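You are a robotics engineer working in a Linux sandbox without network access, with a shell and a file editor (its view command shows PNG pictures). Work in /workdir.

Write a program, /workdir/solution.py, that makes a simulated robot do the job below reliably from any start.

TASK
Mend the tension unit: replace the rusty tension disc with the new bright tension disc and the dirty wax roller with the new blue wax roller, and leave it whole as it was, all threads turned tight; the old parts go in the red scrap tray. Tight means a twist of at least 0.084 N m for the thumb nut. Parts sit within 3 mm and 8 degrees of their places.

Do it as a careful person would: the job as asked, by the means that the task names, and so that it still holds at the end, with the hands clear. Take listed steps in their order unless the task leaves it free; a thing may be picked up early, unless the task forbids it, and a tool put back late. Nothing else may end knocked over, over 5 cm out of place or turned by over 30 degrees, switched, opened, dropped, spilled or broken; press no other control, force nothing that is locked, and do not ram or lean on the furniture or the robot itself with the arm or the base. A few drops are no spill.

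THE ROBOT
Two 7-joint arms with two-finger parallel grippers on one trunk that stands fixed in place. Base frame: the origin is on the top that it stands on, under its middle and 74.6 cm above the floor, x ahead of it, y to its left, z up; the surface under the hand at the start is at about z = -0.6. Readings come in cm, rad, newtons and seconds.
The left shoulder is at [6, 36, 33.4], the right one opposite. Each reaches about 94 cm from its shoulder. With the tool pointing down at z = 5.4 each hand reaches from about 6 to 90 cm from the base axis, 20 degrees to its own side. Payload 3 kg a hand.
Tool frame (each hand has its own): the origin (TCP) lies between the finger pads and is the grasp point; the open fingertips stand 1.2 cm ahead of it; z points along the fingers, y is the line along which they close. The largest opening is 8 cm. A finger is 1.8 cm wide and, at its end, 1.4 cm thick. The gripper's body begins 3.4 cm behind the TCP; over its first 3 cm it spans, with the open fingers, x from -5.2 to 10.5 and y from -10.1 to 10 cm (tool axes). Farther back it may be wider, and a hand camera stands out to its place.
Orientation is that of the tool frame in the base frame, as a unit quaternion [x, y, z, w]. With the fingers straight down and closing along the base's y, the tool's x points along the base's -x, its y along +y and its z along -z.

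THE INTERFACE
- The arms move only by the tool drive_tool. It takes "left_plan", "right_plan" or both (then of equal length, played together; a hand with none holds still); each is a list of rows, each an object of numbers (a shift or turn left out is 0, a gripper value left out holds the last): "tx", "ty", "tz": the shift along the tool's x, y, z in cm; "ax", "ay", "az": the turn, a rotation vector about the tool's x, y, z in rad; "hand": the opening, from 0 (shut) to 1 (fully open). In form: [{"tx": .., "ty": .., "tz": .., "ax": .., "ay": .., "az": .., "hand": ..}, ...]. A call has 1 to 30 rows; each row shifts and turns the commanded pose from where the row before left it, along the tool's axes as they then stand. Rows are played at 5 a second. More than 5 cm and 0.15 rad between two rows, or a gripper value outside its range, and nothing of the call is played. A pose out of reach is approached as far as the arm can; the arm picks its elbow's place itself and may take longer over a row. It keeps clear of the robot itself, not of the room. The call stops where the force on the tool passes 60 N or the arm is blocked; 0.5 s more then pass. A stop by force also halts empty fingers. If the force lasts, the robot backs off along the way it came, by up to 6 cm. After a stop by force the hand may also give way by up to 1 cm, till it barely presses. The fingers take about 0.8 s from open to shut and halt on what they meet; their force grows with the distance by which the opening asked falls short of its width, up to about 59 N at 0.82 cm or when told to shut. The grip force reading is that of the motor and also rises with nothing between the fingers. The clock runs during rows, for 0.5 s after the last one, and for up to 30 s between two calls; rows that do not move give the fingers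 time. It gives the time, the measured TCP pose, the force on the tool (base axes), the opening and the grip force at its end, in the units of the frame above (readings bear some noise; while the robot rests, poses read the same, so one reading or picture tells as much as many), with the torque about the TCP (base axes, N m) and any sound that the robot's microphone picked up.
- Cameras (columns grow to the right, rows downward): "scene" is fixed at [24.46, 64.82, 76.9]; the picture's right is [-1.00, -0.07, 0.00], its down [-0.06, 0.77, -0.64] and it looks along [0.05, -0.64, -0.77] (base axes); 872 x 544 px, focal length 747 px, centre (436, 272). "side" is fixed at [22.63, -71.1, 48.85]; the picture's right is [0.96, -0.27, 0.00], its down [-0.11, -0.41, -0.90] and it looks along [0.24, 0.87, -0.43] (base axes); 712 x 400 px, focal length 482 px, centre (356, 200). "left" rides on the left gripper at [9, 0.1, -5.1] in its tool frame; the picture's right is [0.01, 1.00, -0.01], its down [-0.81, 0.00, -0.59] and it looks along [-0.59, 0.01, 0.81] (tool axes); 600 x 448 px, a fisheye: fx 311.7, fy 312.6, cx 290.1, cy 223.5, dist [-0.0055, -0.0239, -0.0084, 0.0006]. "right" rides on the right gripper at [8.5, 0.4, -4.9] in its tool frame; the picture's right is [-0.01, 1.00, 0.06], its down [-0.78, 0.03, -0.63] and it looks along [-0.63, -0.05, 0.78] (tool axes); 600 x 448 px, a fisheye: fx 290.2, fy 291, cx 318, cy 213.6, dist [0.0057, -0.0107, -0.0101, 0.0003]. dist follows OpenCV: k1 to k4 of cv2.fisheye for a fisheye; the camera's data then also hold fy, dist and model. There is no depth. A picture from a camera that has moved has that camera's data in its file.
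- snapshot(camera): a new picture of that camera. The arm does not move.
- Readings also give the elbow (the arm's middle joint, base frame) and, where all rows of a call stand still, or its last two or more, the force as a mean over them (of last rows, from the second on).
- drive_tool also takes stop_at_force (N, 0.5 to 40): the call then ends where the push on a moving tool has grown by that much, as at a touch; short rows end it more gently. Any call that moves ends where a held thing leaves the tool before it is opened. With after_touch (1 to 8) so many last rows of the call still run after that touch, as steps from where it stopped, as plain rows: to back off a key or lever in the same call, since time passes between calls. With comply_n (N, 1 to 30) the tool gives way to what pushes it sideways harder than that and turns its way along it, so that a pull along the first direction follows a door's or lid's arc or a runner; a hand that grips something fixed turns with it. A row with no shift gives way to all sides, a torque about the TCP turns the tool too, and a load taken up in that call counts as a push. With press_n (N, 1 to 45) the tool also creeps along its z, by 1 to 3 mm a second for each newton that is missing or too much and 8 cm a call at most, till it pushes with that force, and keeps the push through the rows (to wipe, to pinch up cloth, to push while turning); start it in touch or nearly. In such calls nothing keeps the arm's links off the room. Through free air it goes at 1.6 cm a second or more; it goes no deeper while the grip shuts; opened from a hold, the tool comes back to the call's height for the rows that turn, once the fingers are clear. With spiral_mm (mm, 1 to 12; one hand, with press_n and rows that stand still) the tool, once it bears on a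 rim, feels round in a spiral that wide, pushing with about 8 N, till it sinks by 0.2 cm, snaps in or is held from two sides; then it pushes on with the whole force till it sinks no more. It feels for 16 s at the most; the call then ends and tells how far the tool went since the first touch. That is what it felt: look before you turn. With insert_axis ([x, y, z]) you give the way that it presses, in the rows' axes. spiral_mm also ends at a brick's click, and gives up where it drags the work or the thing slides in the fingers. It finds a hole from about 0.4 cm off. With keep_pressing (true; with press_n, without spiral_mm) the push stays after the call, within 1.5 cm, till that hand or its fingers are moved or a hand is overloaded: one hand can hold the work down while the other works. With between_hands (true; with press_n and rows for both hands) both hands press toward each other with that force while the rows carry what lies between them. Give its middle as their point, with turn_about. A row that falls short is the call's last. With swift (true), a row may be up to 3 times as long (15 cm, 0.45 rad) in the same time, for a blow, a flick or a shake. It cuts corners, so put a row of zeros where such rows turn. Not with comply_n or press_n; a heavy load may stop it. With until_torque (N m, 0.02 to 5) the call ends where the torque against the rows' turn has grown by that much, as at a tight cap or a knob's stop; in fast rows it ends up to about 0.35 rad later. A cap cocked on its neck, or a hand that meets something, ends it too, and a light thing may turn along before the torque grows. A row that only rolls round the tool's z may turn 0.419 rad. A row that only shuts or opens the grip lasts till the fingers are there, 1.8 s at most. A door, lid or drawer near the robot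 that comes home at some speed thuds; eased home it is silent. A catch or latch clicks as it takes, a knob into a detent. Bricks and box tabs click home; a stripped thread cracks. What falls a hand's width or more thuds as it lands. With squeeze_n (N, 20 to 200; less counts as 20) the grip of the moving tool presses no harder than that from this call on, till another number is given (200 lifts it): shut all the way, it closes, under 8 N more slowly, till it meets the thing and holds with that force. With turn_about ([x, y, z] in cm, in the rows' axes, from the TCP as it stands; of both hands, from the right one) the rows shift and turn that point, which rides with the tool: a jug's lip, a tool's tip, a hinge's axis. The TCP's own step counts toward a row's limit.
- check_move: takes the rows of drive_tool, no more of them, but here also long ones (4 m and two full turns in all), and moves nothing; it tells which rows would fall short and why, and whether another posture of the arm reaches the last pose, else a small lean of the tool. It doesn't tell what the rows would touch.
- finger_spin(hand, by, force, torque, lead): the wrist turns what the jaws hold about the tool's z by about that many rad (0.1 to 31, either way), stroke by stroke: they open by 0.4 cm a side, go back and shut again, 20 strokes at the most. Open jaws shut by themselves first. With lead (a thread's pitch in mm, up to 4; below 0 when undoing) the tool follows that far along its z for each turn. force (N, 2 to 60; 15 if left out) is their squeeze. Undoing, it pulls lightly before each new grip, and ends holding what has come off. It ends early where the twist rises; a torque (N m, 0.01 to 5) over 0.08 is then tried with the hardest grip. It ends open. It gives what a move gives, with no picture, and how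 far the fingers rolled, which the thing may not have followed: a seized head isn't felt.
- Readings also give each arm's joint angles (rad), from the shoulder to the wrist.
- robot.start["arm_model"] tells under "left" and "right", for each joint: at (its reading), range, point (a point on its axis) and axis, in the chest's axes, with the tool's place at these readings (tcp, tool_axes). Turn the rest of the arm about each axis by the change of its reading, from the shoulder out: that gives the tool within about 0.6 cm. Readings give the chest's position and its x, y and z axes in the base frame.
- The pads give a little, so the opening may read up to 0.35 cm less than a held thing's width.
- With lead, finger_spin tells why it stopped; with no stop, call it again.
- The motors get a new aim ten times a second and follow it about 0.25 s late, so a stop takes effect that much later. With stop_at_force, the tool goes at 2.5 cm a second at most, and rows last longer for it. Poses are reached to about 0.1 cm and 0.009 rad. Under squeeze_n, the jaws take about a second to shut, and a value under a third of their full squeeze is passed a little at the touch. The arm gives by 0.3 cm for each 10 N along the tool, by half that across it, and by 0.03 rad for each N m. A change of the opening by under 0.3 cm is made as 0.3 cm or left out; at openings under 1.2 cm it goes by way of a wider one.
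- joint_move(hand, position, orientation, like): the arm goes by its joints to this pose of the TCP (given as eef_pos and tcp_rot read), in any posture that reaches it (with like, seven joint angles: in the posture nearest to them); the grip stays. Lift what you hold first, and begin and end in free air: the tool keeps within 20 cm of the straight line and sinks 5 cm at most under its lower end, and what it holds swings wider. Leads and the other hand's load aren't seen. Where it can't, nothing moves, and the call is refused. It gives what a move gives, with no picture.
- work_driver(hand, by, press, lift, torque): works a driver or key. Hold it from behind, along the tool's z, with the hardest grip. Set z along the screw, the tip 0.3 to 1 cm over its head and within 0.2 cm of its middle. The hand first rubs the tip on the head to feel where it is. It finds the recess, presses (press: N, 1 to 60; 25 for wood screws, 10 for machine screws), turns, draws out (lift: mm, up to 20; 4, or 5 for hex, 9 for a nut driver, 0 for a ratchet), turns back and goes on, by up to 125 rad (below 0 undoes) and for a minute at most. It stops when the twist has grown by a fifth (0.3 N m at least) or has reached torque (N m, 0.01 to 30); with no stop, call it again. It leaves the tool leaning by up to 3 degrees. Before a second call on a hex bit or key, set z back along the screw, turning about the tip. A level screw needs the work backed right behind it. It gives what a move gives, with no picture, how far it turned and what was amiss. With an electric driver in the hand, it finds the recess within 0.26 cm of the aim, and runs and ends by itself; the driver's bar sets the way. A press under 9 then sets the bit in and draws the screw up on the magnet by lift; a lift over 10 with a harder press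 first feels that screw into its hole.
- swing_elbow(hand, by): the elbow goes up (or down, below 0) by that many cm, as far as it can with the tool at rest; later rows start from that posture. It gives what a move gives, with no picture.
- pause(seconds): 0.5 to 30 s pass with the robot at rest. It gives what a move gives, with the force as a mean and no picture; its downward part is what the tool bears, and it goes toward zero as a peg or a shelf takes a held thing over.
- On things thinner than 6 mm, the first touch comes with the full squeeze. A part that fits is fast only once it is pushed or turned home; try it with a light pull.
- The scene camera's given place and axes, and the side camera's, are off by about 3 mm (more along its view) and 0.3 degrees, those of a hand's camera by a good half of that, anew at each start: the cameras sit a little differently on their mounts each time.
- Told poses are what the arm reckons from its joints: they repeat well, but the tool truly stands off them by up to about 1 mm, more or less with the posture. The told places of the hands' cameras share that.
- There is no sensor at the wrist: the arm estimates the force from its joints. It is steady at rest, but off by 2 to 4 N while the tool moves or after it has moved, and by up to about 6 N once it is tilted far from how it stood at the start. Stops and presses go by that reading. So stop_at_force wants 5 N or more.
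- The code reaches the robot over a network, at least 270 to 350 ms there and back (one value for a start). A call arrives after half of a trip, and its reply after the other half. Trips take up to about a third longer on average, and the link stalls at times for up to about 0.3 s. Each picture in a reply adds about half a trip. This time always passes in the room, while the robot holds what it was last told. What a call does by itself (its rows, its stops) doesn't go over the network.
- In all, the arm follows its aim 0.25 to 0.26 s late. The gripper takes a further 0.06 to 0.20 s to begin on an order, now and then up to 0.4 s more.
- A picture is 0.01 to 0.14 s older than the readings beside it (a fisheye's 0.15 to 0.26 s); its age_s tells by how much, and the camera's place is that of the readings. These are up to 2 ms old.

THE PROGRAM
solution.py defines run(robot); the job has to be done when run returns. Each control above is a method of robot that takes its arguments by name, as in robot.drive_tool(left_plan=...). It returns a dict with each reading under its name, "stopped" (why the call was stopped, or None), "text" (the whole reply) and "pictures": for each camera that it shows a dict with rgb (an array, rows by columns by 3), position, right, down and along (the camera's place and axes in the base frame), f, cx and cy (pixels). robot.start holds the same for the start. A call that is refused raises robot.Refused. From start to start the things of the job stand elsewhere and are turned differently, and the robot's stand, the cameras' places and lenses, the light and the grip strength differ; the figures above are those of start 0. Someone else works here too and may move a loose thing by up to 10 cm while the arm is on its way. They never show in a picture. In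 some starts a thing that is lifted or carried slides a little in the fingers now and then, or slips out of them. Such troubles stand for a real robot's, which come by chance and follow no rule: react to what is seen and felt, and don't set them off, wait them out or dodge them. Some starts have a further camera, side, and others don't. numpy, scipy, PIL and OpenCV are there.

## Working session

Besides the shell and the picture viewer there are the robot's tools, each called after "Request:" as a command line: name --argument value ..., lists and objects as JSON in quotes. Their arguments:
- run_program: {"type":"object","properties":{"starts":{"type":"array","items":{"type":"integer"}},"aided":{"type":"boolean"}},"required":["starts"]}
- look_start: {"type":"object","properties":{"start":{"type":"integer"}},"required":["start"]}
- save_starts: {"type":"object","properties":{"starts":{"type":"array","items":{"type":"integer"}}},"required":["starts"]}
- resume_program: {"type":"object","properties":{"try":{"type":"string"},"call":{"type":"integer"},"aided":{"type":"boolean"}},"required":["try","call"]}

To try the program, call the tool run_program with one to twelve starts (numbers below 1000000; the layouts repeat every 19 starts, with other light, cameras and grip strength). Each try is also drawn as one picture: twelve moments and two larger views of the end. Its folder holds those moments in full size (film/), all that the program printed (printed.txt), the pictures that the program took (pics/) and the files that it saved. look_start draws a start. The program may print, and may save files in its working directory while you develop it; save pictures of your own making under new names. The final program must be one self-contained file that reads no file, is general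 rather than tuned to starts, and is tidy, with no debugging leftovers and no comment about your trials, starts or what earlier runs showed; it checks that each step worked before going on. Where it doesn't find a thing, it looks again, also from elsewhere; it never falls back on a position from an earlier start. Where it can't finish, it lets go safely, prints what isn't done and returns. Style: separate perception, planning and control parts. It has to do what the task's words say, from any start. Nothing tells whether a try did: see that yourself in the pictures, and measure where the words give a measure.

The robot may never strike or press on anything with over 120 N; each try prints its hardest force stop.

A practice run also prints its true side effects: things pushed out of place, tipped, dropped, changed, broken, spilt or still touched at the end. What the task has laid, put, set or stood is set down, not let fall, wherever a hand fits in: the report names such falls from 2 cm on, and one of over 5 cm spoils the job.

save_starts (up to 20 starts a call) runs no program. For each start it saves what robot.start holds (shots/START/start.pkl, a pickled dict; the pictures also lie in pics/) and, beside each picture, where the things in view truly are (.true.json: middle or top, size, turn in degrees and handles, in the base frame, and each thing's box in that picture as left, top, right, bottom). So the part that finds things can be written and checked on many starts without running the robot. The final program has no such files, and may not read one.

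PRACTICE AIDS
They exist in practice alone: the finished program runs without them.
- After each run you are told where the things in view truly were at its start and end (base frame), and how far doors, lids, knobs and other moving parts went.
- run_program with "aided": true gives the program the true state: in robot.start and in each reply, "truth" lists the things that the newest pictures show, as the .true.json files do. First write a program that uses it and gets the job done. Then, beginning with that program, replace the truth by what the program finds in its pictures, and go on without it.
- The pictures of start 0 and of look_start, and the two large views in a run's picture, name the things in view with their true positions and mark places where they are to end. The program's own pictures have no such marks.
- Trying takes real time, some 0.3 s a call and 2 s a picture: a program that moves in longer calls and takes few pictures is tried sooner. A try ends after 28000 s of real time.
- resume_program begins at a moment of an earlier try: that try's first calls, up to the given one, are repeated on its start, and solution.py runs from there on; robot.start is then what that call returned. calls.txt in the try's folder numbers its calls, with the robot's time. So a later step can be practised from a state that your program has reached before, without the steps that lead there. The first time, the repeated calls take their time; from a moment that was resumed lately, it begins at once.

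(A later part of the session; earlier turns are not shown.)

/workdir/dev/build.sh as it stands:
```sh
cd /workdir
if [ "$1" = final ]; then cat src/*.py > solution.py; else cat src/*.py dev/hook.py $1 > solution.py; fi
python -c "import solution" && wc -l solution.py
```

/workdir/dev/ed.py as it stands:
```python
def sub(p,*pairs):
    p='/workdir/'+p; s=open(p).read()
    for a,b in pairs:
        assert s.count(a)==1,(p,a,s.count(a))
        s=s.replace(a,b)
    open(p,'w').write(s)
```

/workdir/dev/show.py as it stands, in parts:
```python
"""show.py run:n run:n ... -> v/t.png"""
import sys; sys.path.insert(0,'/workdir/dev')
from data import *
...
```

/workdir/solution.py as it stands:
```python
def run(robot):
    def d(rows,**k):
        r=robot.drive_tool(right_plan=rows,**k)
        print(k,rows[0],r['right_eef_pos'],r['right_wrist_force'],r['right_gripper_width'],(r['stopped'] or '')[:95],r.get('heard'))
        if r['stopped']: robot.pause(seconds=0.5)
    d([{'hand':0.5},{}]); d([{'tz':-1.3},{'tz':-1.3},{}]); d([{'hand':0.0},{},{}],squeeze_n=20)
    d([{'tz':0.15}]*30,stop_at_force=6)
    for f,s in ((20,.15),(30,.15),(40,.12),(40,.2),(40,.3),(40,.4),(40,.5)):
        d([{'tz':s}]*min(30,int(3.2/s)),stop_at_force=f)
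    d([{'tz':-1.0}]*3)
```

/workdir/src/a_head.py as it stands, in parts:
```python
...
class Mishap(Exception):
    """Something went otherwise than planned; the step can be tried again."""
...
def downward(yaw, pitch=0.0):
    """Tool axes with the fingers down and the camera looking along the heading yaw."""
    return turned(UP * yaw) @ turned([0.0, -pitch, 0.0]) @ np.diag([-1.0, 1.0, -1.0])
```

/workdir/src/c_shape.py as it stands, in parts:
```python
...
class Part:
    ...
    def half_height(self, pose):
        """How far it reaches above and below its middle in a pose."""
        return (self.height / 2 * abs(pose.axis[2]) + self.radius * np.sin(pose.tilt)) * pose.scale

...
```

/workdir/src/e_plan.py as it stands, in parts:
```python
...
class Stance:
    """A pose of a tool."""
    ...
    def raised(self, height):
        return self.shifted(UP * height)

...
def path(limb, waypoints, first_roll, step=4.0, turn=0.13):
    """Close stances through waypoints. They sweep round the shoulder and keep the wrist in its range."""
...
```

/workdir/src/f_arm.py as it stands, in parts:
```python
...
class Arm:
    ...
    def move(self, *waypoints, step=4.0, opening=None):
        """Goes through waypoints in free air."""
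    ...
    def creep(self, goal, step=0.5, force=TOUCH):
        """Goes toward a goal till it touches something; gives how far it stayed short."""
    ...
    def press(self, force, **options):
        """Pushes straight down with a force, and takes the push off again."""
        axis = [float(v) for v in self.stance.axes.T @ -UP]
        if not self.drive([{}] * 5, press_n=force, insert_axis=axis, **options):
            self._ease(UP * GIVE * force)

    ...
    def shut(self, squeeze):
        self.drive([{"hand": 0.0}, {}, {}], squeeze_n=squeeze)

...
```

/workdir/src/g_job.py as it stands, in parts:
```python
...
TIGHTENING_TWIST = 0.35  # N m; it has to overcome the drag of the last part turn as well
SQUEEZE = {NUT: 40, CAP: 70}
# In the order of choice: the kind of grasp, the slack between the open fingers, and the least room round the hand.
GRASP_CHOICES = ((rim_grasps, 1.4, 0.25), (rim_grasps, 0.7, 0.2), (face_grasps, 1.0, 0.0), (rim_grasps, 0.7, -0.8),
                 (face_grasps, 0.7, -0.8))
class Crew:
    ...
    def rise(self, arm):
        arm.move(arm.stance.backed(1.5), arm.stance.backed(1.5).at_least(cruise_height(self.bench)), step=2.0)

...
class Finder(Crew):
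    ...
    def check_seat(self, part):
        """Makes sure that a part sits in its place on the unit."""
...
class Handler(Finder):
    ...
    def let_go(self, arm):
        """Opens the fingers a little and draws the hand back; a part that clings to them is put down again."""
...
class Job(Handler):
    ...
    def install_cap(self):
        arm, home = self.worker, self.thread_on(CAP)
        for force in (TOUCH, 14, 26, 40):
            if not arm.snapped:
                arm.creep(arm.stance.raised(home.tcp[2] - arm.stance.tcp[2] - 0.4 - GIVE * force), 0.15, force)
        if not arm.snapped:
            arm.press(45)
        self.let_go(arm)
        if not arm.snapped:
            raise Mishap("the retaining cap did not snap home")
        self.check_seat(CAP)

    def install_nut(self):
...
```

```bash
cd /workdir && cat src/b_view.py src/c_shape.py; cat runs/040*/printed.txt | head -30; cat dev/ed.py
```

```text
# ------------------------------------------------------------------------------------------
# Perception
# ------------------------------------------------------------------------------------------

def camera_axes(picture):
    return Rotation.from_matrix(np.column_stack([picture[k] for k in ("right", "down", "along")])).as_matrix()


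class Mount:
    """How a camera sits on its hand as told, how it is found to sit off that, and its colour cast."""

    def __init__(self, picture, tcp, axes):
        self.place = axes.T @ (np.asarray(picture["position"], float) - tcp)
        self.axes = axes.T @ camera_axes(picture)
        self.shift, self.turn = np.zeros(3), np.zeros(3)
        self.cast = None


def tones_of(rgb):
    """Logarithms of red over green, of blue over green, and of the brightness."""
    level = np.log(rgb + 6.0)
    return np.stack([level[..., 0] - level[..., 1], level[..., 2] - level[..., 1],
                     np.log(rgb.mean(-1) + 6.0)], -1)


class View:
    """One picture of a hand camera, with the pose of the tool that carried it."""

    def __init__(self, picture, mount, opening, loaded=False):
        self.rgb = np.asarray(picture["rgb"], np.float32)
        self.mount, self.opening, self.loaded = mount, opening, loaded
        self.axes = camera_axes(picture) @ mount.axes.T
        self.tcp = np.asarray(picture["position"], float) - self.axes @ mount.place
        self.focal = np.array([picture["f"], picture["fy"]])
        self.centre = np.array([picture["cx"], picture["cy"]])
        self.distortion = np.asarray(picture["dist"], float)
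        self._slopes = {}
        self._tones = None

    @property
    def eye(self):
        return self.tcp + self.axes @ (self.mount.place + self.mount.shift)

    @property
    def eye_axes(self):
        return self.axes @ turned(self.mount.turn) @ self.mount.axes

    def _bent(self, angle):
        k, square = self.distortion, angle * angle
        return angle * (1 + square * (k[0] + square * (k[1] + square * (k[2] + square * k[3]))))

    def project(self, points):
        local = (points - self.eye) @ self.eye_axes
        radius = np.maximum(np.hypot(local[..., 0], local[..., 1]), 1e-9)
        angle = np.minimum(np.arctan2(radius, local[..., 2]), 1.3)
        return self.centre + local[..., :2] * self.focal * (self._bent(angle) / radius)[..., None]

    def ray(self, pixel):
        offset = (np.asarray(pixel) - self.centre) / self.focal
        angle = radius = max(np.linalg.norm(offset), 1e-9)
        for _ in range(12):
            angle += radius - self._bent(angle)
        return self.eye_axes @ np.append(offset / radius * np.sin(angle), np.cos(angle))

    def sees(self, points):
        """Whether points lie in the picture and not behind the own hand."""
        pixels = self.project(points)
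        size = np.array(self.rgb.shape[1::-1])
        seen = np.all((pixels > 3) & (pixels < size - 4), -1)
        seen &= unit(points - self.eye) @ self.eye_axes[:, 2] > 0.6
        eye, local = self.mount.place, (points - self.tcp) @ self.axes
        for x in (-1.0, 0.2, 1.4):
            share = (eye[0] - x) / np.maximum(eye[0] - local[..., 0], 1e-6)
            out = np.abs(eye[1] + share * (local[..., 1] - eye[1])) - self.opening / 2
            z = eye[2] + share * (local[..., 2] - eye[2])
            finger = (out > -0.5) & (out < 2.3 + 0.6 * (1.2 - z)) & (z < 1.5)
            load = self.loaded & (out < 0.3) & (z < 2.9)
            seen &= ~((share < 1) & (finger | load | (z < -2.8)))
        return seen

    @property
    def tones(self):
        """The picture's tones less those of the table top."""
        if self._tones is None:
            tones = tones_of(cv2.GaussianBlur(self.rgb, (0, 0), 0.8))
            some = tones[20:280:4, 80:520:4].reshape(-1, 3)
            some = some[some[:, 2] > 3.5]
            if self.mount.cast is None:
                cast = np.zeros(2)
                for reach in (0.45, 0.25, 0.12, 0.08):
                    cast = np.median(some[np.linalg.norm(some[:, :2] - cast, axis=1) < reach, :2], 0)
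                self.mount.cast = cast
            grey = some[np.linalg.norm(some[:, :2] - self.mount.cast, axis=1) < 0.08]
            level = np.median(grey[:, 2]) if len(grey) > 50 else np.log(120.0)
            self._tones = tones - np.append(self.mount.cast, level).astype(np.float32)
        return self._tones

    def tones_at(self, points):
        return sampled(self.tones, self.project(points))

    def slopes(self, blur):
        """How the three colours change along the columns and along the rows."""
        if blur not in self._slopes:
            smooth = cv2.GaussianBlur(np.sqrt(self.rgb + 10), (0, 0), blur)
            self._slopes[blur] = [cv2.Scharr(smooth, -1, *order, scale=np.hypot(blur, 1.0) / 32)
                                  for order in ((1, 0), (0, 1))]
        return self._slopes[blur]


def sampled(image, pixels):
    """An image's values at an array of pixel positions."""
    flat = pixels.reshape(-1, pixels.shape[-2], 2).astype(np.float32)
    values = cv2.remap(image, flat, None, cv2.INTER_LINEAR, borderMode=cv2.BORDER_REPLICATE)
    return values.reshape(pixels.shape[:-1] + image.shape[2:])


def level_grid(middle, half, step):
    """A square level grid of points round a middle; its rows go along x."""
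    line = np.arange(-half, half + step / 2, step)
    return middle + np.stack(np.broadcast_arrays(line[:, None], line[None, :], 0.0), -1)


def between(value, low, high, soft):
    """1 inside a range, falling to 0 over a soft margin round it."""
    return np.clip(np.minimum(value - low, high - value) / soft + 1, 0, 1)


@dataclass(frozen=True)
class Colour:
    """Ranges of the three tones, taken against the table's."""
    red: tuple
    blue: tuple
    light: tuple

    def likeness(self, tones):
        return (between(tones[..., 0], *self.red, 0.06) * between(tones[..., 1], *self.blue, 0.08)
                * between(tones[..., 2], *self.light, 0.12))


@dataclass(frozen=True)
class Part:
    """A round part at its nominal size. Each ring is a circular edge: radius, height, kind."""
    name: str
    radius: float
    height: float
    colour: Colour
    rings: tuple
    reach: float              # how far under its top the fingertips take it
    proof: float              # the least evidence for a fit to count as this part
    two_sided: bool = False   # the same either way up
    square: float = 0.0       # side of its square hole

    def half_height(self, pose):
        """How far it reaches above and below its middle in a pose."""
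        return (self.height / 2 * abs(pose.axis[2]) + self.radius * np.sin(pose.tilt)) * pose.scale

    def width(self, held):
        """How far it keeps the fingers apart, in a pose in the tool's frame."""
        return (self.height if is_held_by_faces(held) else 2 * self.radius) * held.scale


def is_held_by_faces(held):
    return abs(held.axis[1]) > 0.7


SURE, LIKELY, SEATED = 0.52, 0.42, 0.36    # scores of a fit

GREY = Colour((-0.06, 0.06), (-0.05, 0.05), (-0.4, 0.22))
RED = Colour((0.8, 4), (-3, 0.9), (-1.3, 0.5))
PLATE = Colour((-5, -0.5), (-0.6, 0.7), (-1.2, 0.5))
SHINE = Colour((-0.08, 0.12), (-0.12, 0.06), (0.2, 2))
COLOURLESS = Colour((-0.12, 0.16), (-0.2, 0.1), (-1.2, 2))

DISC_RINGS = ((2.23, 0.97, "top"), (2.08, 0.96, "top hole"), (1.98, 0.40, "crease"),
              (0.52, 0.19, "top hole"), (2.14, 0.33, "foot"), (0.52, 0.0, "foot hole"))
ROLLER_RINGS = ((2.1, 1.54, "top"), (2.1, 0.0, "foot"))

NUT = Part("thumb nut", 1.39, 1.16, Colour((-0.42, 0.15), (-0.2, 0.3), (-4, -0.65)),
           ((1.40, 1.09, "top outline"), (1.40, 0.07, "foot outline"), (0.48, 1.16, "top hole"),
            (0.48, 0.0, "foot hole")), reach=0.95, proof=12, two_sided=True)
WEIGHT = Part("tension weight", 1.36, 2.0, Colour((0.12, 0.75), (-5, -0.6), (-1.8, 0.5)),
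              ((1.32, 1.96, "top outline"), (1.32, 0.04, "foot outline"), (0.55, 2.0, "top hole"),
               (0.55, 0.0, "foot hole")), reach=1.0, proof=12, two_sided=True)
CAP = Part("retaining cap", 1.44, 1.37, Colour((0.1, 0.5), (-5, -0.85), (-0.8, 0.7)),
           ((1.40, 1.33, "top outline"), (1.43, 0.0, "foot outline"), (0.42, 0.0, "foot hole")),
           reach=1.15, proof=10)
OLD_DISC = Part("rusty tension disc", 2.2, 0.97, Colour((0.25, 1.0), (-4, -0.35), (-2.4, -0.62)),
                DISC_RINGS, reach=0.8, proof=31)
NEW_DISC = replace(OLD_DISC, name="bright tension disc", colour=SHINE)
OLD_ROLLER = Part("dirty wax roller", 2.1, 1.54, Colour((0.09, 0.35), (-0.9, -0.19), (-1.2, 0.18)),
                  ROLLER_RINGS, reach=1.3, proof=20, two_sided=True, square=1.05)
NEW_ROLLER = replace(OLD_ROLLER, name="blue wax roller", colour=Colour((-0.6, -0.17), (0.0, 0.36), (-0.7, 0.8)))


@dataclass
class Pose:
    """Where a part is: its middle, the direction of its top, and that of a side of its square hole."""
    middle: np.ndarray
    axis: np.ndarray = field(default_factory=UP.copy)
    side: np.ndarray = None
    scale: float = 1.0
    score: float = 0.0        # how much of its outline lies on image edges
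    evidence: float = 0.0     # the same, weighed by the length of the outline

    @property
    def tilt(self):
        return angle_between(self.axis, UP)

    @property
    def merit(self):
        """Ranks fits against each other; evidence alone would favour the side of a part that shows more edges."""
        return self.evidence * self.score ** 1.5

    def moved(self, rotation, shift):
        """This pose as seen from a frame in which the present one stands at rotation and shift."""
        side = None if self.side is None else rotation @ self.side
        return replace(self, middle=rotation @ self.middle + shift, axis=rotation @ self.axis, side=side)

    def spun(self, rotation, shift=0.0):
        """This pose turned about its middle, and shifted."""
        return self.moved(rotation, self.middle - rotation @ self.middle + shift)

    def cross_axes(self):
        first = swing(UP, self.axis)[:, 0] if self.side is None else self.side
        return first, np.cross(self.axis, first)


def outline(part, pose, view):
    """Points on the part's edges that a view should show, and the edges' directions there."""
    first, second = pose.cross_axes()
    axis, scale = pose.axis, pose.scale
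    foot = pose.middle - axis * part.height * scale / 2
    points, directions = [], []
    for radius, height, kind in part.rings:
        angles = np.linspace(0, 2 * np.pi, int(14 + 18 * radius), endpoint=False)[:, None]
        outward = np.cos(angles) * first + np.sin(angles) * second
        ring = foot + scale * (height * axis + radius * outward)
        to_eye = unit(view.eye - ring)
        wall = np.sum(outward * to_eye, 1)
        face = to_eye @ axis * (-1 if kind.startswith("foot") else 1)
        if kind == "crease":
            shown = (wall < -0.08) & (face > 0.3)
        elif kind.endswith("hole"):
            shown = face > 0.3
        elif kind.endswith("outline"):
            shown = wall * face < 0
        else:
            shown = (wall > 0) | (face > 0.15)
        points.append(ring[shown])
        directions.append(np.cross(axis, outward[shown]))
    to_eye = view.eye - pose.middle
    across = to_eye - axis * (to_eye @ axis)
    if np.linalg.norm(across) > 0.5 * np.linalg.norm(to_eye):
        low = min(height for radius, height, _ in part.rings if radius > 0.9 * part.radius)
        cosine = part.radius * scale / np.linalg.norm(across)
        heights = np.arange(low + 0.2, part.height - 0.15, 0.25)[:, None]
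        for sign in (-1, 1):
            outward = cosine * unit(across) + sign * np.sqrt(1 - cosine ** 2) * np.cross(axis, unit(across))
            points.append(foot + scale * (heights * axis + part.radius * outward))
            directions.append(np.tile(axis, (len(heights), 1)))
    if pose.side is not None and abs(unit(to_eye) @ axis) > 0.3:
        face = pose.middle + np.sign(to_eye @ axis) * axis * part.height * scale / 2
        steps = np.linspace(-0.35, 0.35, 6)[:, None]
        for out, along in ((first, second), (-first, second), (second, first), (-second, first)):
            points.append(face + part.square * scale * (out / 2 + steps * along))
            directions.append(np.tile(along, (len(steps), 1)))
    points, directions = np.vstack(points), np.vstack(directions)
    seen = view.sees(points) | (np.linalg.norm(points - view.tcp, axis=1) < 3)
    seen &= seen.mean() > 0.6
    return points[seen], directions[seen]


def edges_across(view, pixels, normals, reach, count=6):
    """For each pixel, the offsets and strengths of the best image edges on a line through it."""
    offsets = np.arange(-reach - 1, reach + 1.01, 0.5)
    line = pixels[:, None] + offsets[:, None] * normals[:, None]
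    by_column, by_row = (sampled(slope, line) for slope in view.slopes(0.7))
    nx, ny = normals[:, 0, None, None], normals[:, 1, None, None]
    across = np.linalg.norm(by_column * nx + by_row * ny, axis=-1)
    along = np.linalg.norm(by_column * ny - by_row * nx, axis=-1)
    across = ndimage.gaussian_filter1d(across, 0.8, axis=1)
    strength = np.maximum(across ** 2 - 2 * along ** 2, 0) / (across ** 2 + 0.08 ** 2)
    strength *= 0.6 + 0.4 * across / (across + 0.4)
    before, here, after = across[:, :-2], across[:, 1:-1], across[:, 2:]
    strength = strength[:, 1:-1] * ((here > before) & (here >= after))
    places = offsets[1:-1] + np.clip(0.25 * (after - before) / np.maximum(2 * here - before - after, 1e-6), -1, 1)
    best = np.argsort(-strength, axis=1)[:, :count]
    return np.take_along_axis(places, best, 1), np.take_along_axis(strength, best, 1)


def edge_model(part, pose, views, frame, spread):
    """The outline's nearby image edges, and how far each of the seven changes of the pose moves it."""
    rates, places, strengths = [], [], []
    for view in views:
        points, directions = outline(part, pose, view)
        if len(points) < 20:
            continue
        pixels = view.project(points)
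        normals = unit(view.project(points + 1e-3 * directions) - pixels)[:, ::-1] * [1, -1]
        push = np.column_stack([np.sum((view.project(points + 1e-3 * step) - pixels) * normals, 1) * 1e3
                                for step in np.eye(3)])
        arms = points - pose.middle
        rate = np.column_stack([push @ frame, np.cross(arms, push) @ frame, np.sum(arms * push, 1)])
        reach = float(np.clip(2.2 * np.linalg.norm(rate * spread, axis=1).max(), 4, 30))
        found = edges_across(view, pixels, normals, reach)
        rates.append(rate), places.append(found[0]), strengths.append(found[1])
    return [np.vstack(rows).astype(np.float32) for rows in (rates, places, strengths)] if rates else None


def edge_support(model, changes, width):
    """For each change of the pose, the mean strength of the image edges that the outline then lies on."""
    rates, places, strengths = model
    miss = ((changes.astype(np.float32) @ rates.T)[..., None] - places) / np.float32(width)
    return (strengths / (1 + miss * miss)).max(-1).mean(-1)


def fit(part, pose, views, shift=0.3, tilt=0.0, size=0.0, frame=np.eye(3)):
    """The pose near a given one at which the part's outline lies best on the edges in the views.

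    shift, tilt and size tell how far off the given pose may be, along and about the frame's axes.
    """
    spread = np.concatenate([np.broadcast_to(shift, 3), np.broadcast_to(tilt, 3), [size]])
    if pose.side is not None:
        spread[3:6] = np.maximum(spread[3:6], 0.06 * np.abs(pose.axis @ frame))
    chance = np.random.default_rng(0)
    total = np.zeros(7)
    stiffness = 0.004 / np.maximum(spread, 1e-6) ** 2
    for share in (1.0, 0.5, 0.2):
        model = edge_model(part, pose, views, frame, spread * share)
        if model is None:
            return replace(pose, score=0.0, evidence=0.0)
        changes = chance.normal(size=(600, 7)) * spread * share
        for width in np.geomspace(1 + 2 * share, 0.8, 9):
            cost = (changes + total) ** 2 @ stiffness - edge_support(model, changes, width)
            best = changes[np.argsort(cost)[:25]]
            blend = chance.normal(size=(200, len(best))) / np.sqrt(len(best))
            changes = np.vstack([best, best[chance.integers(0, 12, 200)] + 0.8 * blend @ (best - best.mean(0))])
        change = best[:3].mean(0)
        total += change
        pose = pose.spun(turned(frame @ change[3:6]), frame @ change[:3])
        pose.scale *= 1 + change[6]
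        pose.score = float(edge_support(model, change[None], 1.2)[0])
        pose.evidence = (pose.score - 0.2) * len(model[0]) / len(views)
    return pose


def with_square(part, pose, view):
    """The pose with the direction of the square hole's side, as the view shows it."""
    if not part.square:
        return pose
    first, second = replace(pose, side=None).cross_axes()
    face = pose.middle + pose.axis * np.sign((view.eye - pose.middle) @ pose.axis) * part.height * pose.scale / 2
    flat = level_grid(np.zeros(3), 1.15, 0.03)
    light = np.exp(view.tones_at(face + flat[..., :1] * first + flat[..., 1:2] * second)[..., 2])
    hole = largest_patch(light < (np.percentile(light, 12) + np.percentile(light, 55)) / 2)
    spots = flat[hole] @ [1, 1j, 0]
    angle = np.angle(-np.sum((spots - spots.mean()) ** 4)) / 4
    return replace(pose, side=np.cos(angle) * first + np.sin(angle) * second)


def largest_patch(mask):
    labels, _ = ndimage.label(mask)
    return labels == 1 + np.argmax(np.bincount(labels.ravel(), minlength=2)[1:])


{} {'hand': 0.5} [34.13, 0.19, 7.93] [0.5, 0.6, -0.7] 3.95  None
{} {'tz': -1.3} [34.1, 0.3, 10.51] [-0.3, 1.9, -2.0] 3.95  None
{'squeeze_n': 20} {'hand': 0.0} [34.1, 0.32, 10.5] [-0.3, 1.8, -1.9] 0.0  None
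{'stop_at_force': 6} {'tz': 0.15} [34.12, 0.26, 8.9] [-0.1, 2.0, 0.2] 0.0 stopped in row 14 (right hand): the force on the tool changed by as much as was asked; the comm None
{'stop_at_force': 20} {'tz': 0.15} [34.14, 0.29, 8.89] [0.8, 2.6, 2.1] 0.0 stopped in row 7 (right hand): the force on the tool changed by as much as was asked; the comma None
{'stop_at_force': 30} {'tz': 0.15} [34.14, 0.28, 8.8] [0.3, 2.2, 0.3] 0.0 stopped in row 10 (right hand): the force on the tool changed by as much as was asked; the comm snap
{'stop_at_force': 40} {'tz': 0.12} [34.13, 0.32, 8.79] [-0.5, 1.0, 2.0] 0.0 stopped in row 14 (right hand): the force on the tool changed by as much as was asked; the comm None
{'stop_at_force': 40} {'tz': 0.2} [34.14, 0.37, 8.79] [-0.4, 3.2, 4.2] 0.0 stopped in row 9 (right hand): the force on the tool changed by as much as was asked; the comma None
{'stop_at_force': 40} {'tz': 0.3} [34.16, 0.35, 8.79] [-1.8, 2.1, 3.5] 0.0 stopped in row 7 (right hand): the force on the tool changed by as much as was asked; the comma None
{'stop_at_force': 40} {'tz': 0.4} [34.18, 0.32, 8.78] [-0.8, 2.3, 4.4] 0.0 stopped in row 5 (right hand): the force on the tool changed by as much as was asked; the comma None
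{'stop_at_force': 40} {'tz': 0.5} [34.23, 0.33, 8.78] [1.7, 3.9, 3.7] 0.0 stopped in row 4 (right hand): the force on the tool changed by as much as was asked; the comma None
{} {'tz': -1.0} [34.06, 0.34, 11.66] [-0.5, 1.0, -2.3] 0.0  None
def sub(p,*pairs):
    p='/workdir/'+p; s=open(p).read()
    for a,b in pairs:
        assert s.count(a)==1,(p,a,s.count(a))
        s=s.replace(a,b)
    open(p,'w').write(s)
```

```bash
cd /workdir && cat > /tmp/e.py <<'EOF'
import sys; sys.path.insert(0,'/workdir/dev')
from ed import sub
sub('src/g_job.py',
('''        for force in (TOUCH, 14, 26, 40):
            if not arm.snapped:
                arm.creep(arm.stance.raised(home.tcp[2] - arm.stance.tcp[2] - 0.4 - GIVE * force), 0.15, force)
        if not arm.snapped:
            arm.press(45)
        self.let_go(arm)
        if not arm.snapped:
            raise Mishap("the retaining cap did not snap home")
        self.check_seat(CAP)
''','''        arm.creep(home.raised(-0.6), 0.15)
        self.let_go(arm)
        if not (arm.snapped or self.push_cap(arm)):
            raise Mishap("the retaining cap did not snap home")
        self.check_seat(CAP)

    def push_cap(self, arm):
        """Pushes on the cap with the shut fingertips, ever harder; gives whether it was heard to snap home."""
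        seat = self.bench.seat(CAP)
        arm.shut(20)
        arm.move(Stance(seat.middle + UP * (CAP.half_height(seat) + FINGERTIP + 1.6), downward(arm.stance.yaw)))
        for force, step in CAP_PUSHES:
            if not arm.snapped and arm.creep(arm.stance.raised(-2.6), step, force) < 0.3:
                break
        self.rise(arm)
        return arm.snapped
'''),
('''SQUEEZE = {NUT: 40, CAP: 70}
''','''SQUEEZE = {NUT: 40, CAP: 70}
CAP_PUSHES = ((TOUCH, 0.15), (15, 0.15), (28, 0.15), (40, 0.15), (40, 0.4))    # N, and cm a row
'''))
EOF
python /tmp/e.py && sh dev/build.sh
```

```text
1907 solution.py
```

Request:
run_program --starts '[59,62,63,64,65,66,67,68]' --aided true

```text
start 59: the program ran to its end; ended at 1067 s after 378 calls; force stops 0; side effects: none; picture: runs/041_start59/film.png
truly, at the start (base frame, cm): bed disc middle [34.4, 9.9, 4.5], turned -92.0 degrees; bright tension disc middle [50.8, 34.9, 0.4], turned 107.0 degrees; tension weight middle [34.4, 9.9, 6.1], turned -92.0 degrees; blue wax roller middle [28.0, 5.6, 0.7], turned -132.0 degrees; thumb nut middle [34.4, 9.9, 8.2], turned -92.0 degrees; retaining cap middle [34.1, 0.0, 6.8], turned -92.0 degrees; rusty tension disc middle [34.4, 9.9, 5.4], turned -92.0 degrees; dirty wax roller middle [34.1, 0.0, 5.0], turned -92.0 degrees; scrap top [32.8, -24.7, 0.2], turned -86.0 degrees; leaflet middle [60.0, -8.3, 14.1], turned -84.0 degrees; red scrap tray middle [32.8, -24.7, 1.3], turned -86.0 degrees
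truly, at the end (base frame, cm): bed disc middle [34.4, 9.8, 4.5], turned -92.0 degrees; bright tension disc middle [34.5, 9.9, 5.4], turned -44.0 degrees; tension weight middle [34.4, 9.9, 6.1], turned -93.0 degrees; blue wax roller middle [34.1, 0.1, 5.0], turned -92.0 degrees; thumb nut middle [34.4, 9.9, 8.2], turned 153.0 degrees; retaining cap middle [34.1, 0.0, 6.8], turned -89.0 degrees; rusty tension disc middle [32.5, -21.9, 0.7], turned -92.0 degrees; dirty wax roller middle [32.8, -27.5, 1.0], turned -77.0 degrees; scrap top [32.8, -24.7, 0.2], turned -86.0 degrees; red scrap tray middle [32.8, -24.7, 1.3], turned -86.0 degrees
[377] The tension unit is mended.

start 62: the program ran to its end; ended at 1091 s after 387 calls; force stops 0; side effects: none; picture: runs/041_start62/film.png
truly, at the start (base frame, cm): bed disc middle [34.9, 16.1, 3.6], turned -89.0 degrees; bright tension disc middle [33.6, 31.0, 0.4], turned 47.0 degrees; tension weight middle [34.9, 16.1, 5.2], turned -89.0 degrees; blue wax roller middle [46.3, 40.3, -0.2], turned 166.0 degrees; thumb nut middle [34.9, 16.1, 7.3], turned -89.0 degrees; retaining cap middle [35.1, 6.5, 5.9], turned -89.0 degrees; rusty tension disc middle [34.9, 16.1, 4.5], turned -89.0 degrees; dirty wax roller middle [35.1, 6.5, 4.1], turned -89.0 degrees; scrap top [38.2, -19.3, -0.5], turned -76.0 degrees; leaflet middle [61.7, 4.8, 13.3], turned -77.0 degrees; red scrap tray middle [38.2, -19.3, 0.5], turned -76.0 degrees
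truly, at the end (base frame, cm): bed disc middle [34.9, 16.1, 3.6], turned -89.0 degrees; bright tension disc middle [34.9, 16.1, 4.5], turned 8.0 degrees; tension weight middle [34.9, 16.0, 5.2], turned -89.0 degrees; blue wax roller middle [35.0, 6.5, 4.1], turned -179.0 degrees; thumb nut middle [34.9, 16.1, 7.3], turned 85.0 degrees; retaining cap middle [35.1, 6.5, 6.0], turned -87.0 degrees; rusty tension disc middle [37.7, -16.7, -0.1], turned -82.0 degrees; dirty wax roller middle [38.9, -22.2, 0.2], turned -89.0 degrees; scrap top [38.2, -19.3, -0.5], turned -76.0 degrees; red scrap tray middle [38.2, -19.3, 0.5], turned -76.0 degrees
[386] The tension unit is mended.

start 63: the program ran to its end; ended at 1105 s after 365 calls; force stops 0; side effects: none; picture: runs/041_start63/film.png
truly, at the start (base frame, cm): bed disc middle [40.0, 19.8, 3.6], turned -96.0 degrees; bright tension disc middle [27.7, 23.7, -0.5], turned 153.0 degrees; tension weight middle [40.0, 19.8, 5.2], turned -96.0 degrees; blue wax roller middle [47.9, 52.3, 0.9], turned -160.0 degrees; thumb nut middle [40.0, 19.8, 7.3], turned -96.0 degrees; retaining cap middle [39.0, 10.2, 5.9], turned -96.0 degrees; rusty tension disc middle [40.0, 19.8, 4.4], turned -96.0 degrees; dirty wax roller middle [39.0, 10.2, 4.1], turned -96.0 degrees; scrap top [37.3, -16.5, -0.6], turned -83.0 degrees; leaflet middle [63.3, 6.0, 12.3], turned -82.0 degrees; red scrap tray middle [37.3, -16.5, 0.5], turned -83.0 degrees
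truly, at the end (base frame, cm): bed disc middle [40.0, 19.8, 3.6], turned -96.0 degrees; bright tension disc middle [40.1, 19.8, 4.4], turned 138.0 degrees; tension weight middle [40.0, 19.7, 5.2], turned -96.0 degrees; blue wax roller middle [39.0, 10.2, 4.1], turned 83.0 degrees; thumb nut middle [40.0, 19.8, 7.3], turned 141.0 degrees; retaining cap middle [39.0, 10.2, 5.9], turned -96.0 degrees; rusty tension disc middle [37.0, -13.7, -0.1], turned -94.0 degrees; dirty wax roller middle [37.6, -19.3, 0.2], turned -96.0 degrees; scrap top [37.3, -16.5, -0.6], turned -83.0 degrees
[364] The tension unit is mended.

start 64: the program ran to its end; ended at 1110 s after 372 calls; force stops 0; side effects: none; picture: runs/041_start64/film.png
truly, at the start (base frame, cm): bed disc middle [34.4, 17.4, 4.5], turned -95.0 degrees; bright tension disc middle [24.4, 18.5, 0.3], turned 12.0 degrees; tension weight middle [34.4, 17.4, 6.1], turned -95.0 degrees; blue wax roller middle [32.2, 48.9, 1.2], turned -89.0 degrees; thumb nut middle [34.4, 17.4, 8.3], turned -95.0 degrees; retaining cap middle [33.5, 7.5, 6.8], turned -95.0 degrees; rusty tension disc middle [34.4, 17.4, 5.4], turned -95.0 degrees; dirty wax roller middle [33.5, 7.5, 5.0], turned -95.0 degrees; scrap top [33.0, -18.8, 0.2], turned -114.0 degrees; leaflet middle [58.0, 3.4, 12.7], turned -101.0 degrees; red scrap tray middle [33.0, -18.8, 1.4], turned -114.0 degrees
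truly, at the end (base frame, cm): bed disc middle [34.4, 17.4, 4.5], turned -97.0 degrees; bright tension disc middle [34.4, 17.3, 5.4], turned 45.0 degrees; tension weight middle [34.4, 17.3, 6.1], turned -120.0 degrees; blue wax roller middle [33.6, 7.5, 5.0], turned 173.0 degrees; thumb nut middle [34.4, 17.4, 8.3], turned -161.0 degrees; retaining cap middle [33.5, 7.5, 6.8], turned -95.0 degrees; rusty tension disc middle [34.2, -16.3, 0.7], turned -128.0 degrees; dirty wax roller middle [31.9, -21.4, 1.0], turned -118.0 degrees; scrap top [33.0, -18.8, 0.2], turned -114.0 degrees; red scrap tray middle [33.0, -18.8, 1.4], turned -114.0 degrees
[371] The tension unit is mended.

start 65: the program ran to its end; ended at 1112 s after 368 calls; force stops 0; side effects: none; picture: runs/041_start65/film.png
truly, at the start (base frame, cm): bed disc middle [36.6, 15.6, 4.4], turned -88.0 degrees; bright tension disc middle [22.8, 29.9, 0.2], turned -154.0 degrees; tension weight middle [36.6, 15.6, 6.0], turned -88.0 degrees; blue wax roller middle [47.1, 41.2, 0.5], turned 92.0 degrees; thumb nut middle [36.6, 15.6, 8.1], turned -88.0 degrees; retaining cap middle [37.0, 5.7, 6.7], turned -88.0 degrees; rusty tension disc middle [36.6, 15.6, 5.2], turned -88.0 degrees; dirty wax roller middle [37.0, 5.7, 4.8], turned -88.0 degrees; scrap top [38.1, -17.7, 0.0], turned -95.0 degrees; red scrap tray middle [38.1, -17.7, 1.1], turned -95.0 degrees; leaflet middle [63.7, 8.6, 14.0], turned -73.0 degrees
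truly, at the end (base frame, cm): bed disc middle [36.6, 15.6, 4.4], turned -86.0 degrees; bright tension disc middle [36.7, 15.7, 5.2], turned 146.0 degrees; tension weight middle [36.6, 15.6, 6.0], turned -87.0 degrees; blue wax roller middle [36.9, 5.6, 4.8], turned 93.0 degrees; thumb nut middle [36.6, 15.6, 8.1], turned -139.0 degrees; retaining cap middle [37.0, 5.7, 6.7], turned -89.0 degrees; rusty tension disc middle [38.3, -14.9, 0.5], turned -100.0 degrees; dirty wax roller middle [37.8, -20.4, 0.8], turned -103.0 degrees; scrap top [38.1, -17.7, 0.0], turned -95.0 degrees; red scrap tray middle [38.1, -17.7, 1.1], turned -95.0 degrees
[367] The tension unit is mended.

start 66: the program ran to its end; ended at 1066 s after 373 calls; force stops 0; side effects: none; picture: runs/041_start66/film.png
truly, at the start (base frame, cm): bed disc middle [35.0, 10.4, 4.2], turned -89.0 degrees; bright tension disc middle [48.9, 32.5, 0.1], turned 13.0 degrees; tension weight middle [35.0, 10.4, 5.7], turned -89.0 degrees; blue wax roller middle [43.0, 21.4, 0.4], turned 102.0 degrees; thumb nut middle [35.0, 10.4, 7.8], turned -89.0 degrees; retaining cap middle [35.2, 0.7, 6.4], turned -89.0 degrees; rusty tension disc middle [35.0, 10.4, 5.0], turned -89.0 degrees; dirty wax roller middle [35.2, 0.7, 4.6], turned -89.0 degrees; scrap top [37.6, -22.1, 0.0], turned -75.0 degrees; leaflet middle [66.5, -3.9, 11.8], turned -87.0 degrees; red scrap tray middle [37.6, -22.1, 1.2], turned -75.0 degrees
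truly, at the end (base frame, cm): bed disc middle [35.1, 10.4, 4.2], turned -87.0 degrees; bright tension disc middle [35.1, 10.4, 5.0], turned -16.0 degrees; tension weight middle [35.1, 10.4, 5.7], turned -84.0 degrees; blue wax roller middle [35.2, 0.8, 4.6], turned 94.0 degrees; thumb nut middle [35.0, 10.4, 7.8], turned 112.0 degrees; retaining cap middle [35.2, 0.7, 6.4], turned -89.0 degrees; rusty tension disc middle [38.3, -24.9, 0.5], turned -77.0 degrees; dirty wax roller middle [37.0, -19.4, 0.8], turned -74.0 degrees; scrap top [37.6, -22.1, 0.0], turned -75.0 degrees; red scrap tray middle [37.6, -22.1, 1.2], turned -75.0 degrees
[372] The tension unit is mended.

start 67: the program ran to its end; ended at 1202 s after 400 calls; force stops 0; side effects: none; picture: runs/041_start67/film.png
truly, at the start (base frame, cm): bed disc middle [25.9, 17.3, 3.7], turned -85.0 degrees; bright tension disc middle [42.1, 49.7, -0.4], turned -161.0 degrees; tension weight middle [25.9, 17.3, 5.2], turned -85.0 degrees; blue wax roller middle [35.4, 39.4, -0.1], turned 175.0 degrees; thumb nut middle [25.9, 17.3, 7.2], turned -85.0 degrees; retaining cap middle [26.8, 7.9, 5.8], turned -85.0 degrees; rusty tension disc middle [25.9, 17.3, 4.5], turned -85.0 degrees; dirty wax roller middle [26.8, 7.9, 4.1], turned -85.0 degrees; scrap top [28.5, -15.7, -0.4], turned -86.0 degrees; leaflet middle [55.4, 14.3, 12.1], turned -80.0 degrees; red scrap tray middle [28.5, -15.7, 0.6], turned -86.0 degrees
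truly, at the end (base frame, cm): bed disc middle [25.9, 17.2, 3.7], turned -85.0 degrees; bright tension disc middle [26.0, 17.2, 4.5], turned -41.0 degrees; tension weight middle [25.9, 17.2, 5.2], turned -85.0 degrees; blue wax roller middle [26.7, 7.9, 4.1], turned -173.0 degrees; thumb nut middle [25.9, 17.3, 7.2], turned 119.0 degrees; retaining cap middle [26.8, 7.9, 5.8], turned -82.0 degrees; rusty tension disc middle [28.4, -12.9, 0.0], turned -104.0 degrees; dirty wax roller middle [28.7, -18.6, 0.3], turned -85.0 degrees; scrap top [28.5, -15.7, -0.4], turned -86.0 degrees
[399] The tension unit is mended.

start 68: the program ran to its end; ended at 1150 s after 362 calls; force stops 0; side effects: none; picture: runs/041_start68/film.png
truly, at the start (base frame, cm): bed disc middle [31.1, 18.7, 4.2], turned -91.0 degrees; bright tension disc middle [21.3, 24.2, 0.2], turned 24.0 degrees; tension weight middle [31.1, 18.7, 5.8], turned -91.0 degrees; blue wax roller middle [31.7, 39.8, 1.6], turned -9.0 degrees; thumb nut middle [31.1, 18.7, 7.9], turned -91.0 degrees; retaining cap middle [30.9, 9.1, 6.5], turned -91.0 degrees; rusty tension disc middle [31.1, 18.7, 5.1], turned -91.0 degrees; dirty wax roller middle [30.9, 9.1, 4.7], turned -91.0 degrees; scrap top [31.0, -17.3, 0.1], turned -109.0 degrees; leaflet middle [57.3, 15.5, 13.8], turned -103.0 degrees
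truly, at the end (base frame, cm): bed disc middle [31.1, 18.7, 4.2], turned -91.0 degrees; bright tension disc middle [31.1, 18.7, 5.1], turned 70.0 degrees; tension weight middle [31.1, 18.7, 5.8], turned -91.0 degrees; blue wax roller middle [30.8, 9.0, 4.7], turned -92.0 degrees; thumb nut middle [31.1, 18.7, 7.9], turned 167.0 degrees; retaining cap middle [30.9, 9.1, 6.5], turned -92.0 degrees; rusty tension disc middle [32.0, -14.6, 0.5], turned -127.0 degrees; dirty wax roller middle [30.0, -19.9, 0.8], turned -119.0 degrees; scrap top [31.0, -17.3, 0.1], turned -109.0 degrees
[361] The tension unit is mended.
```

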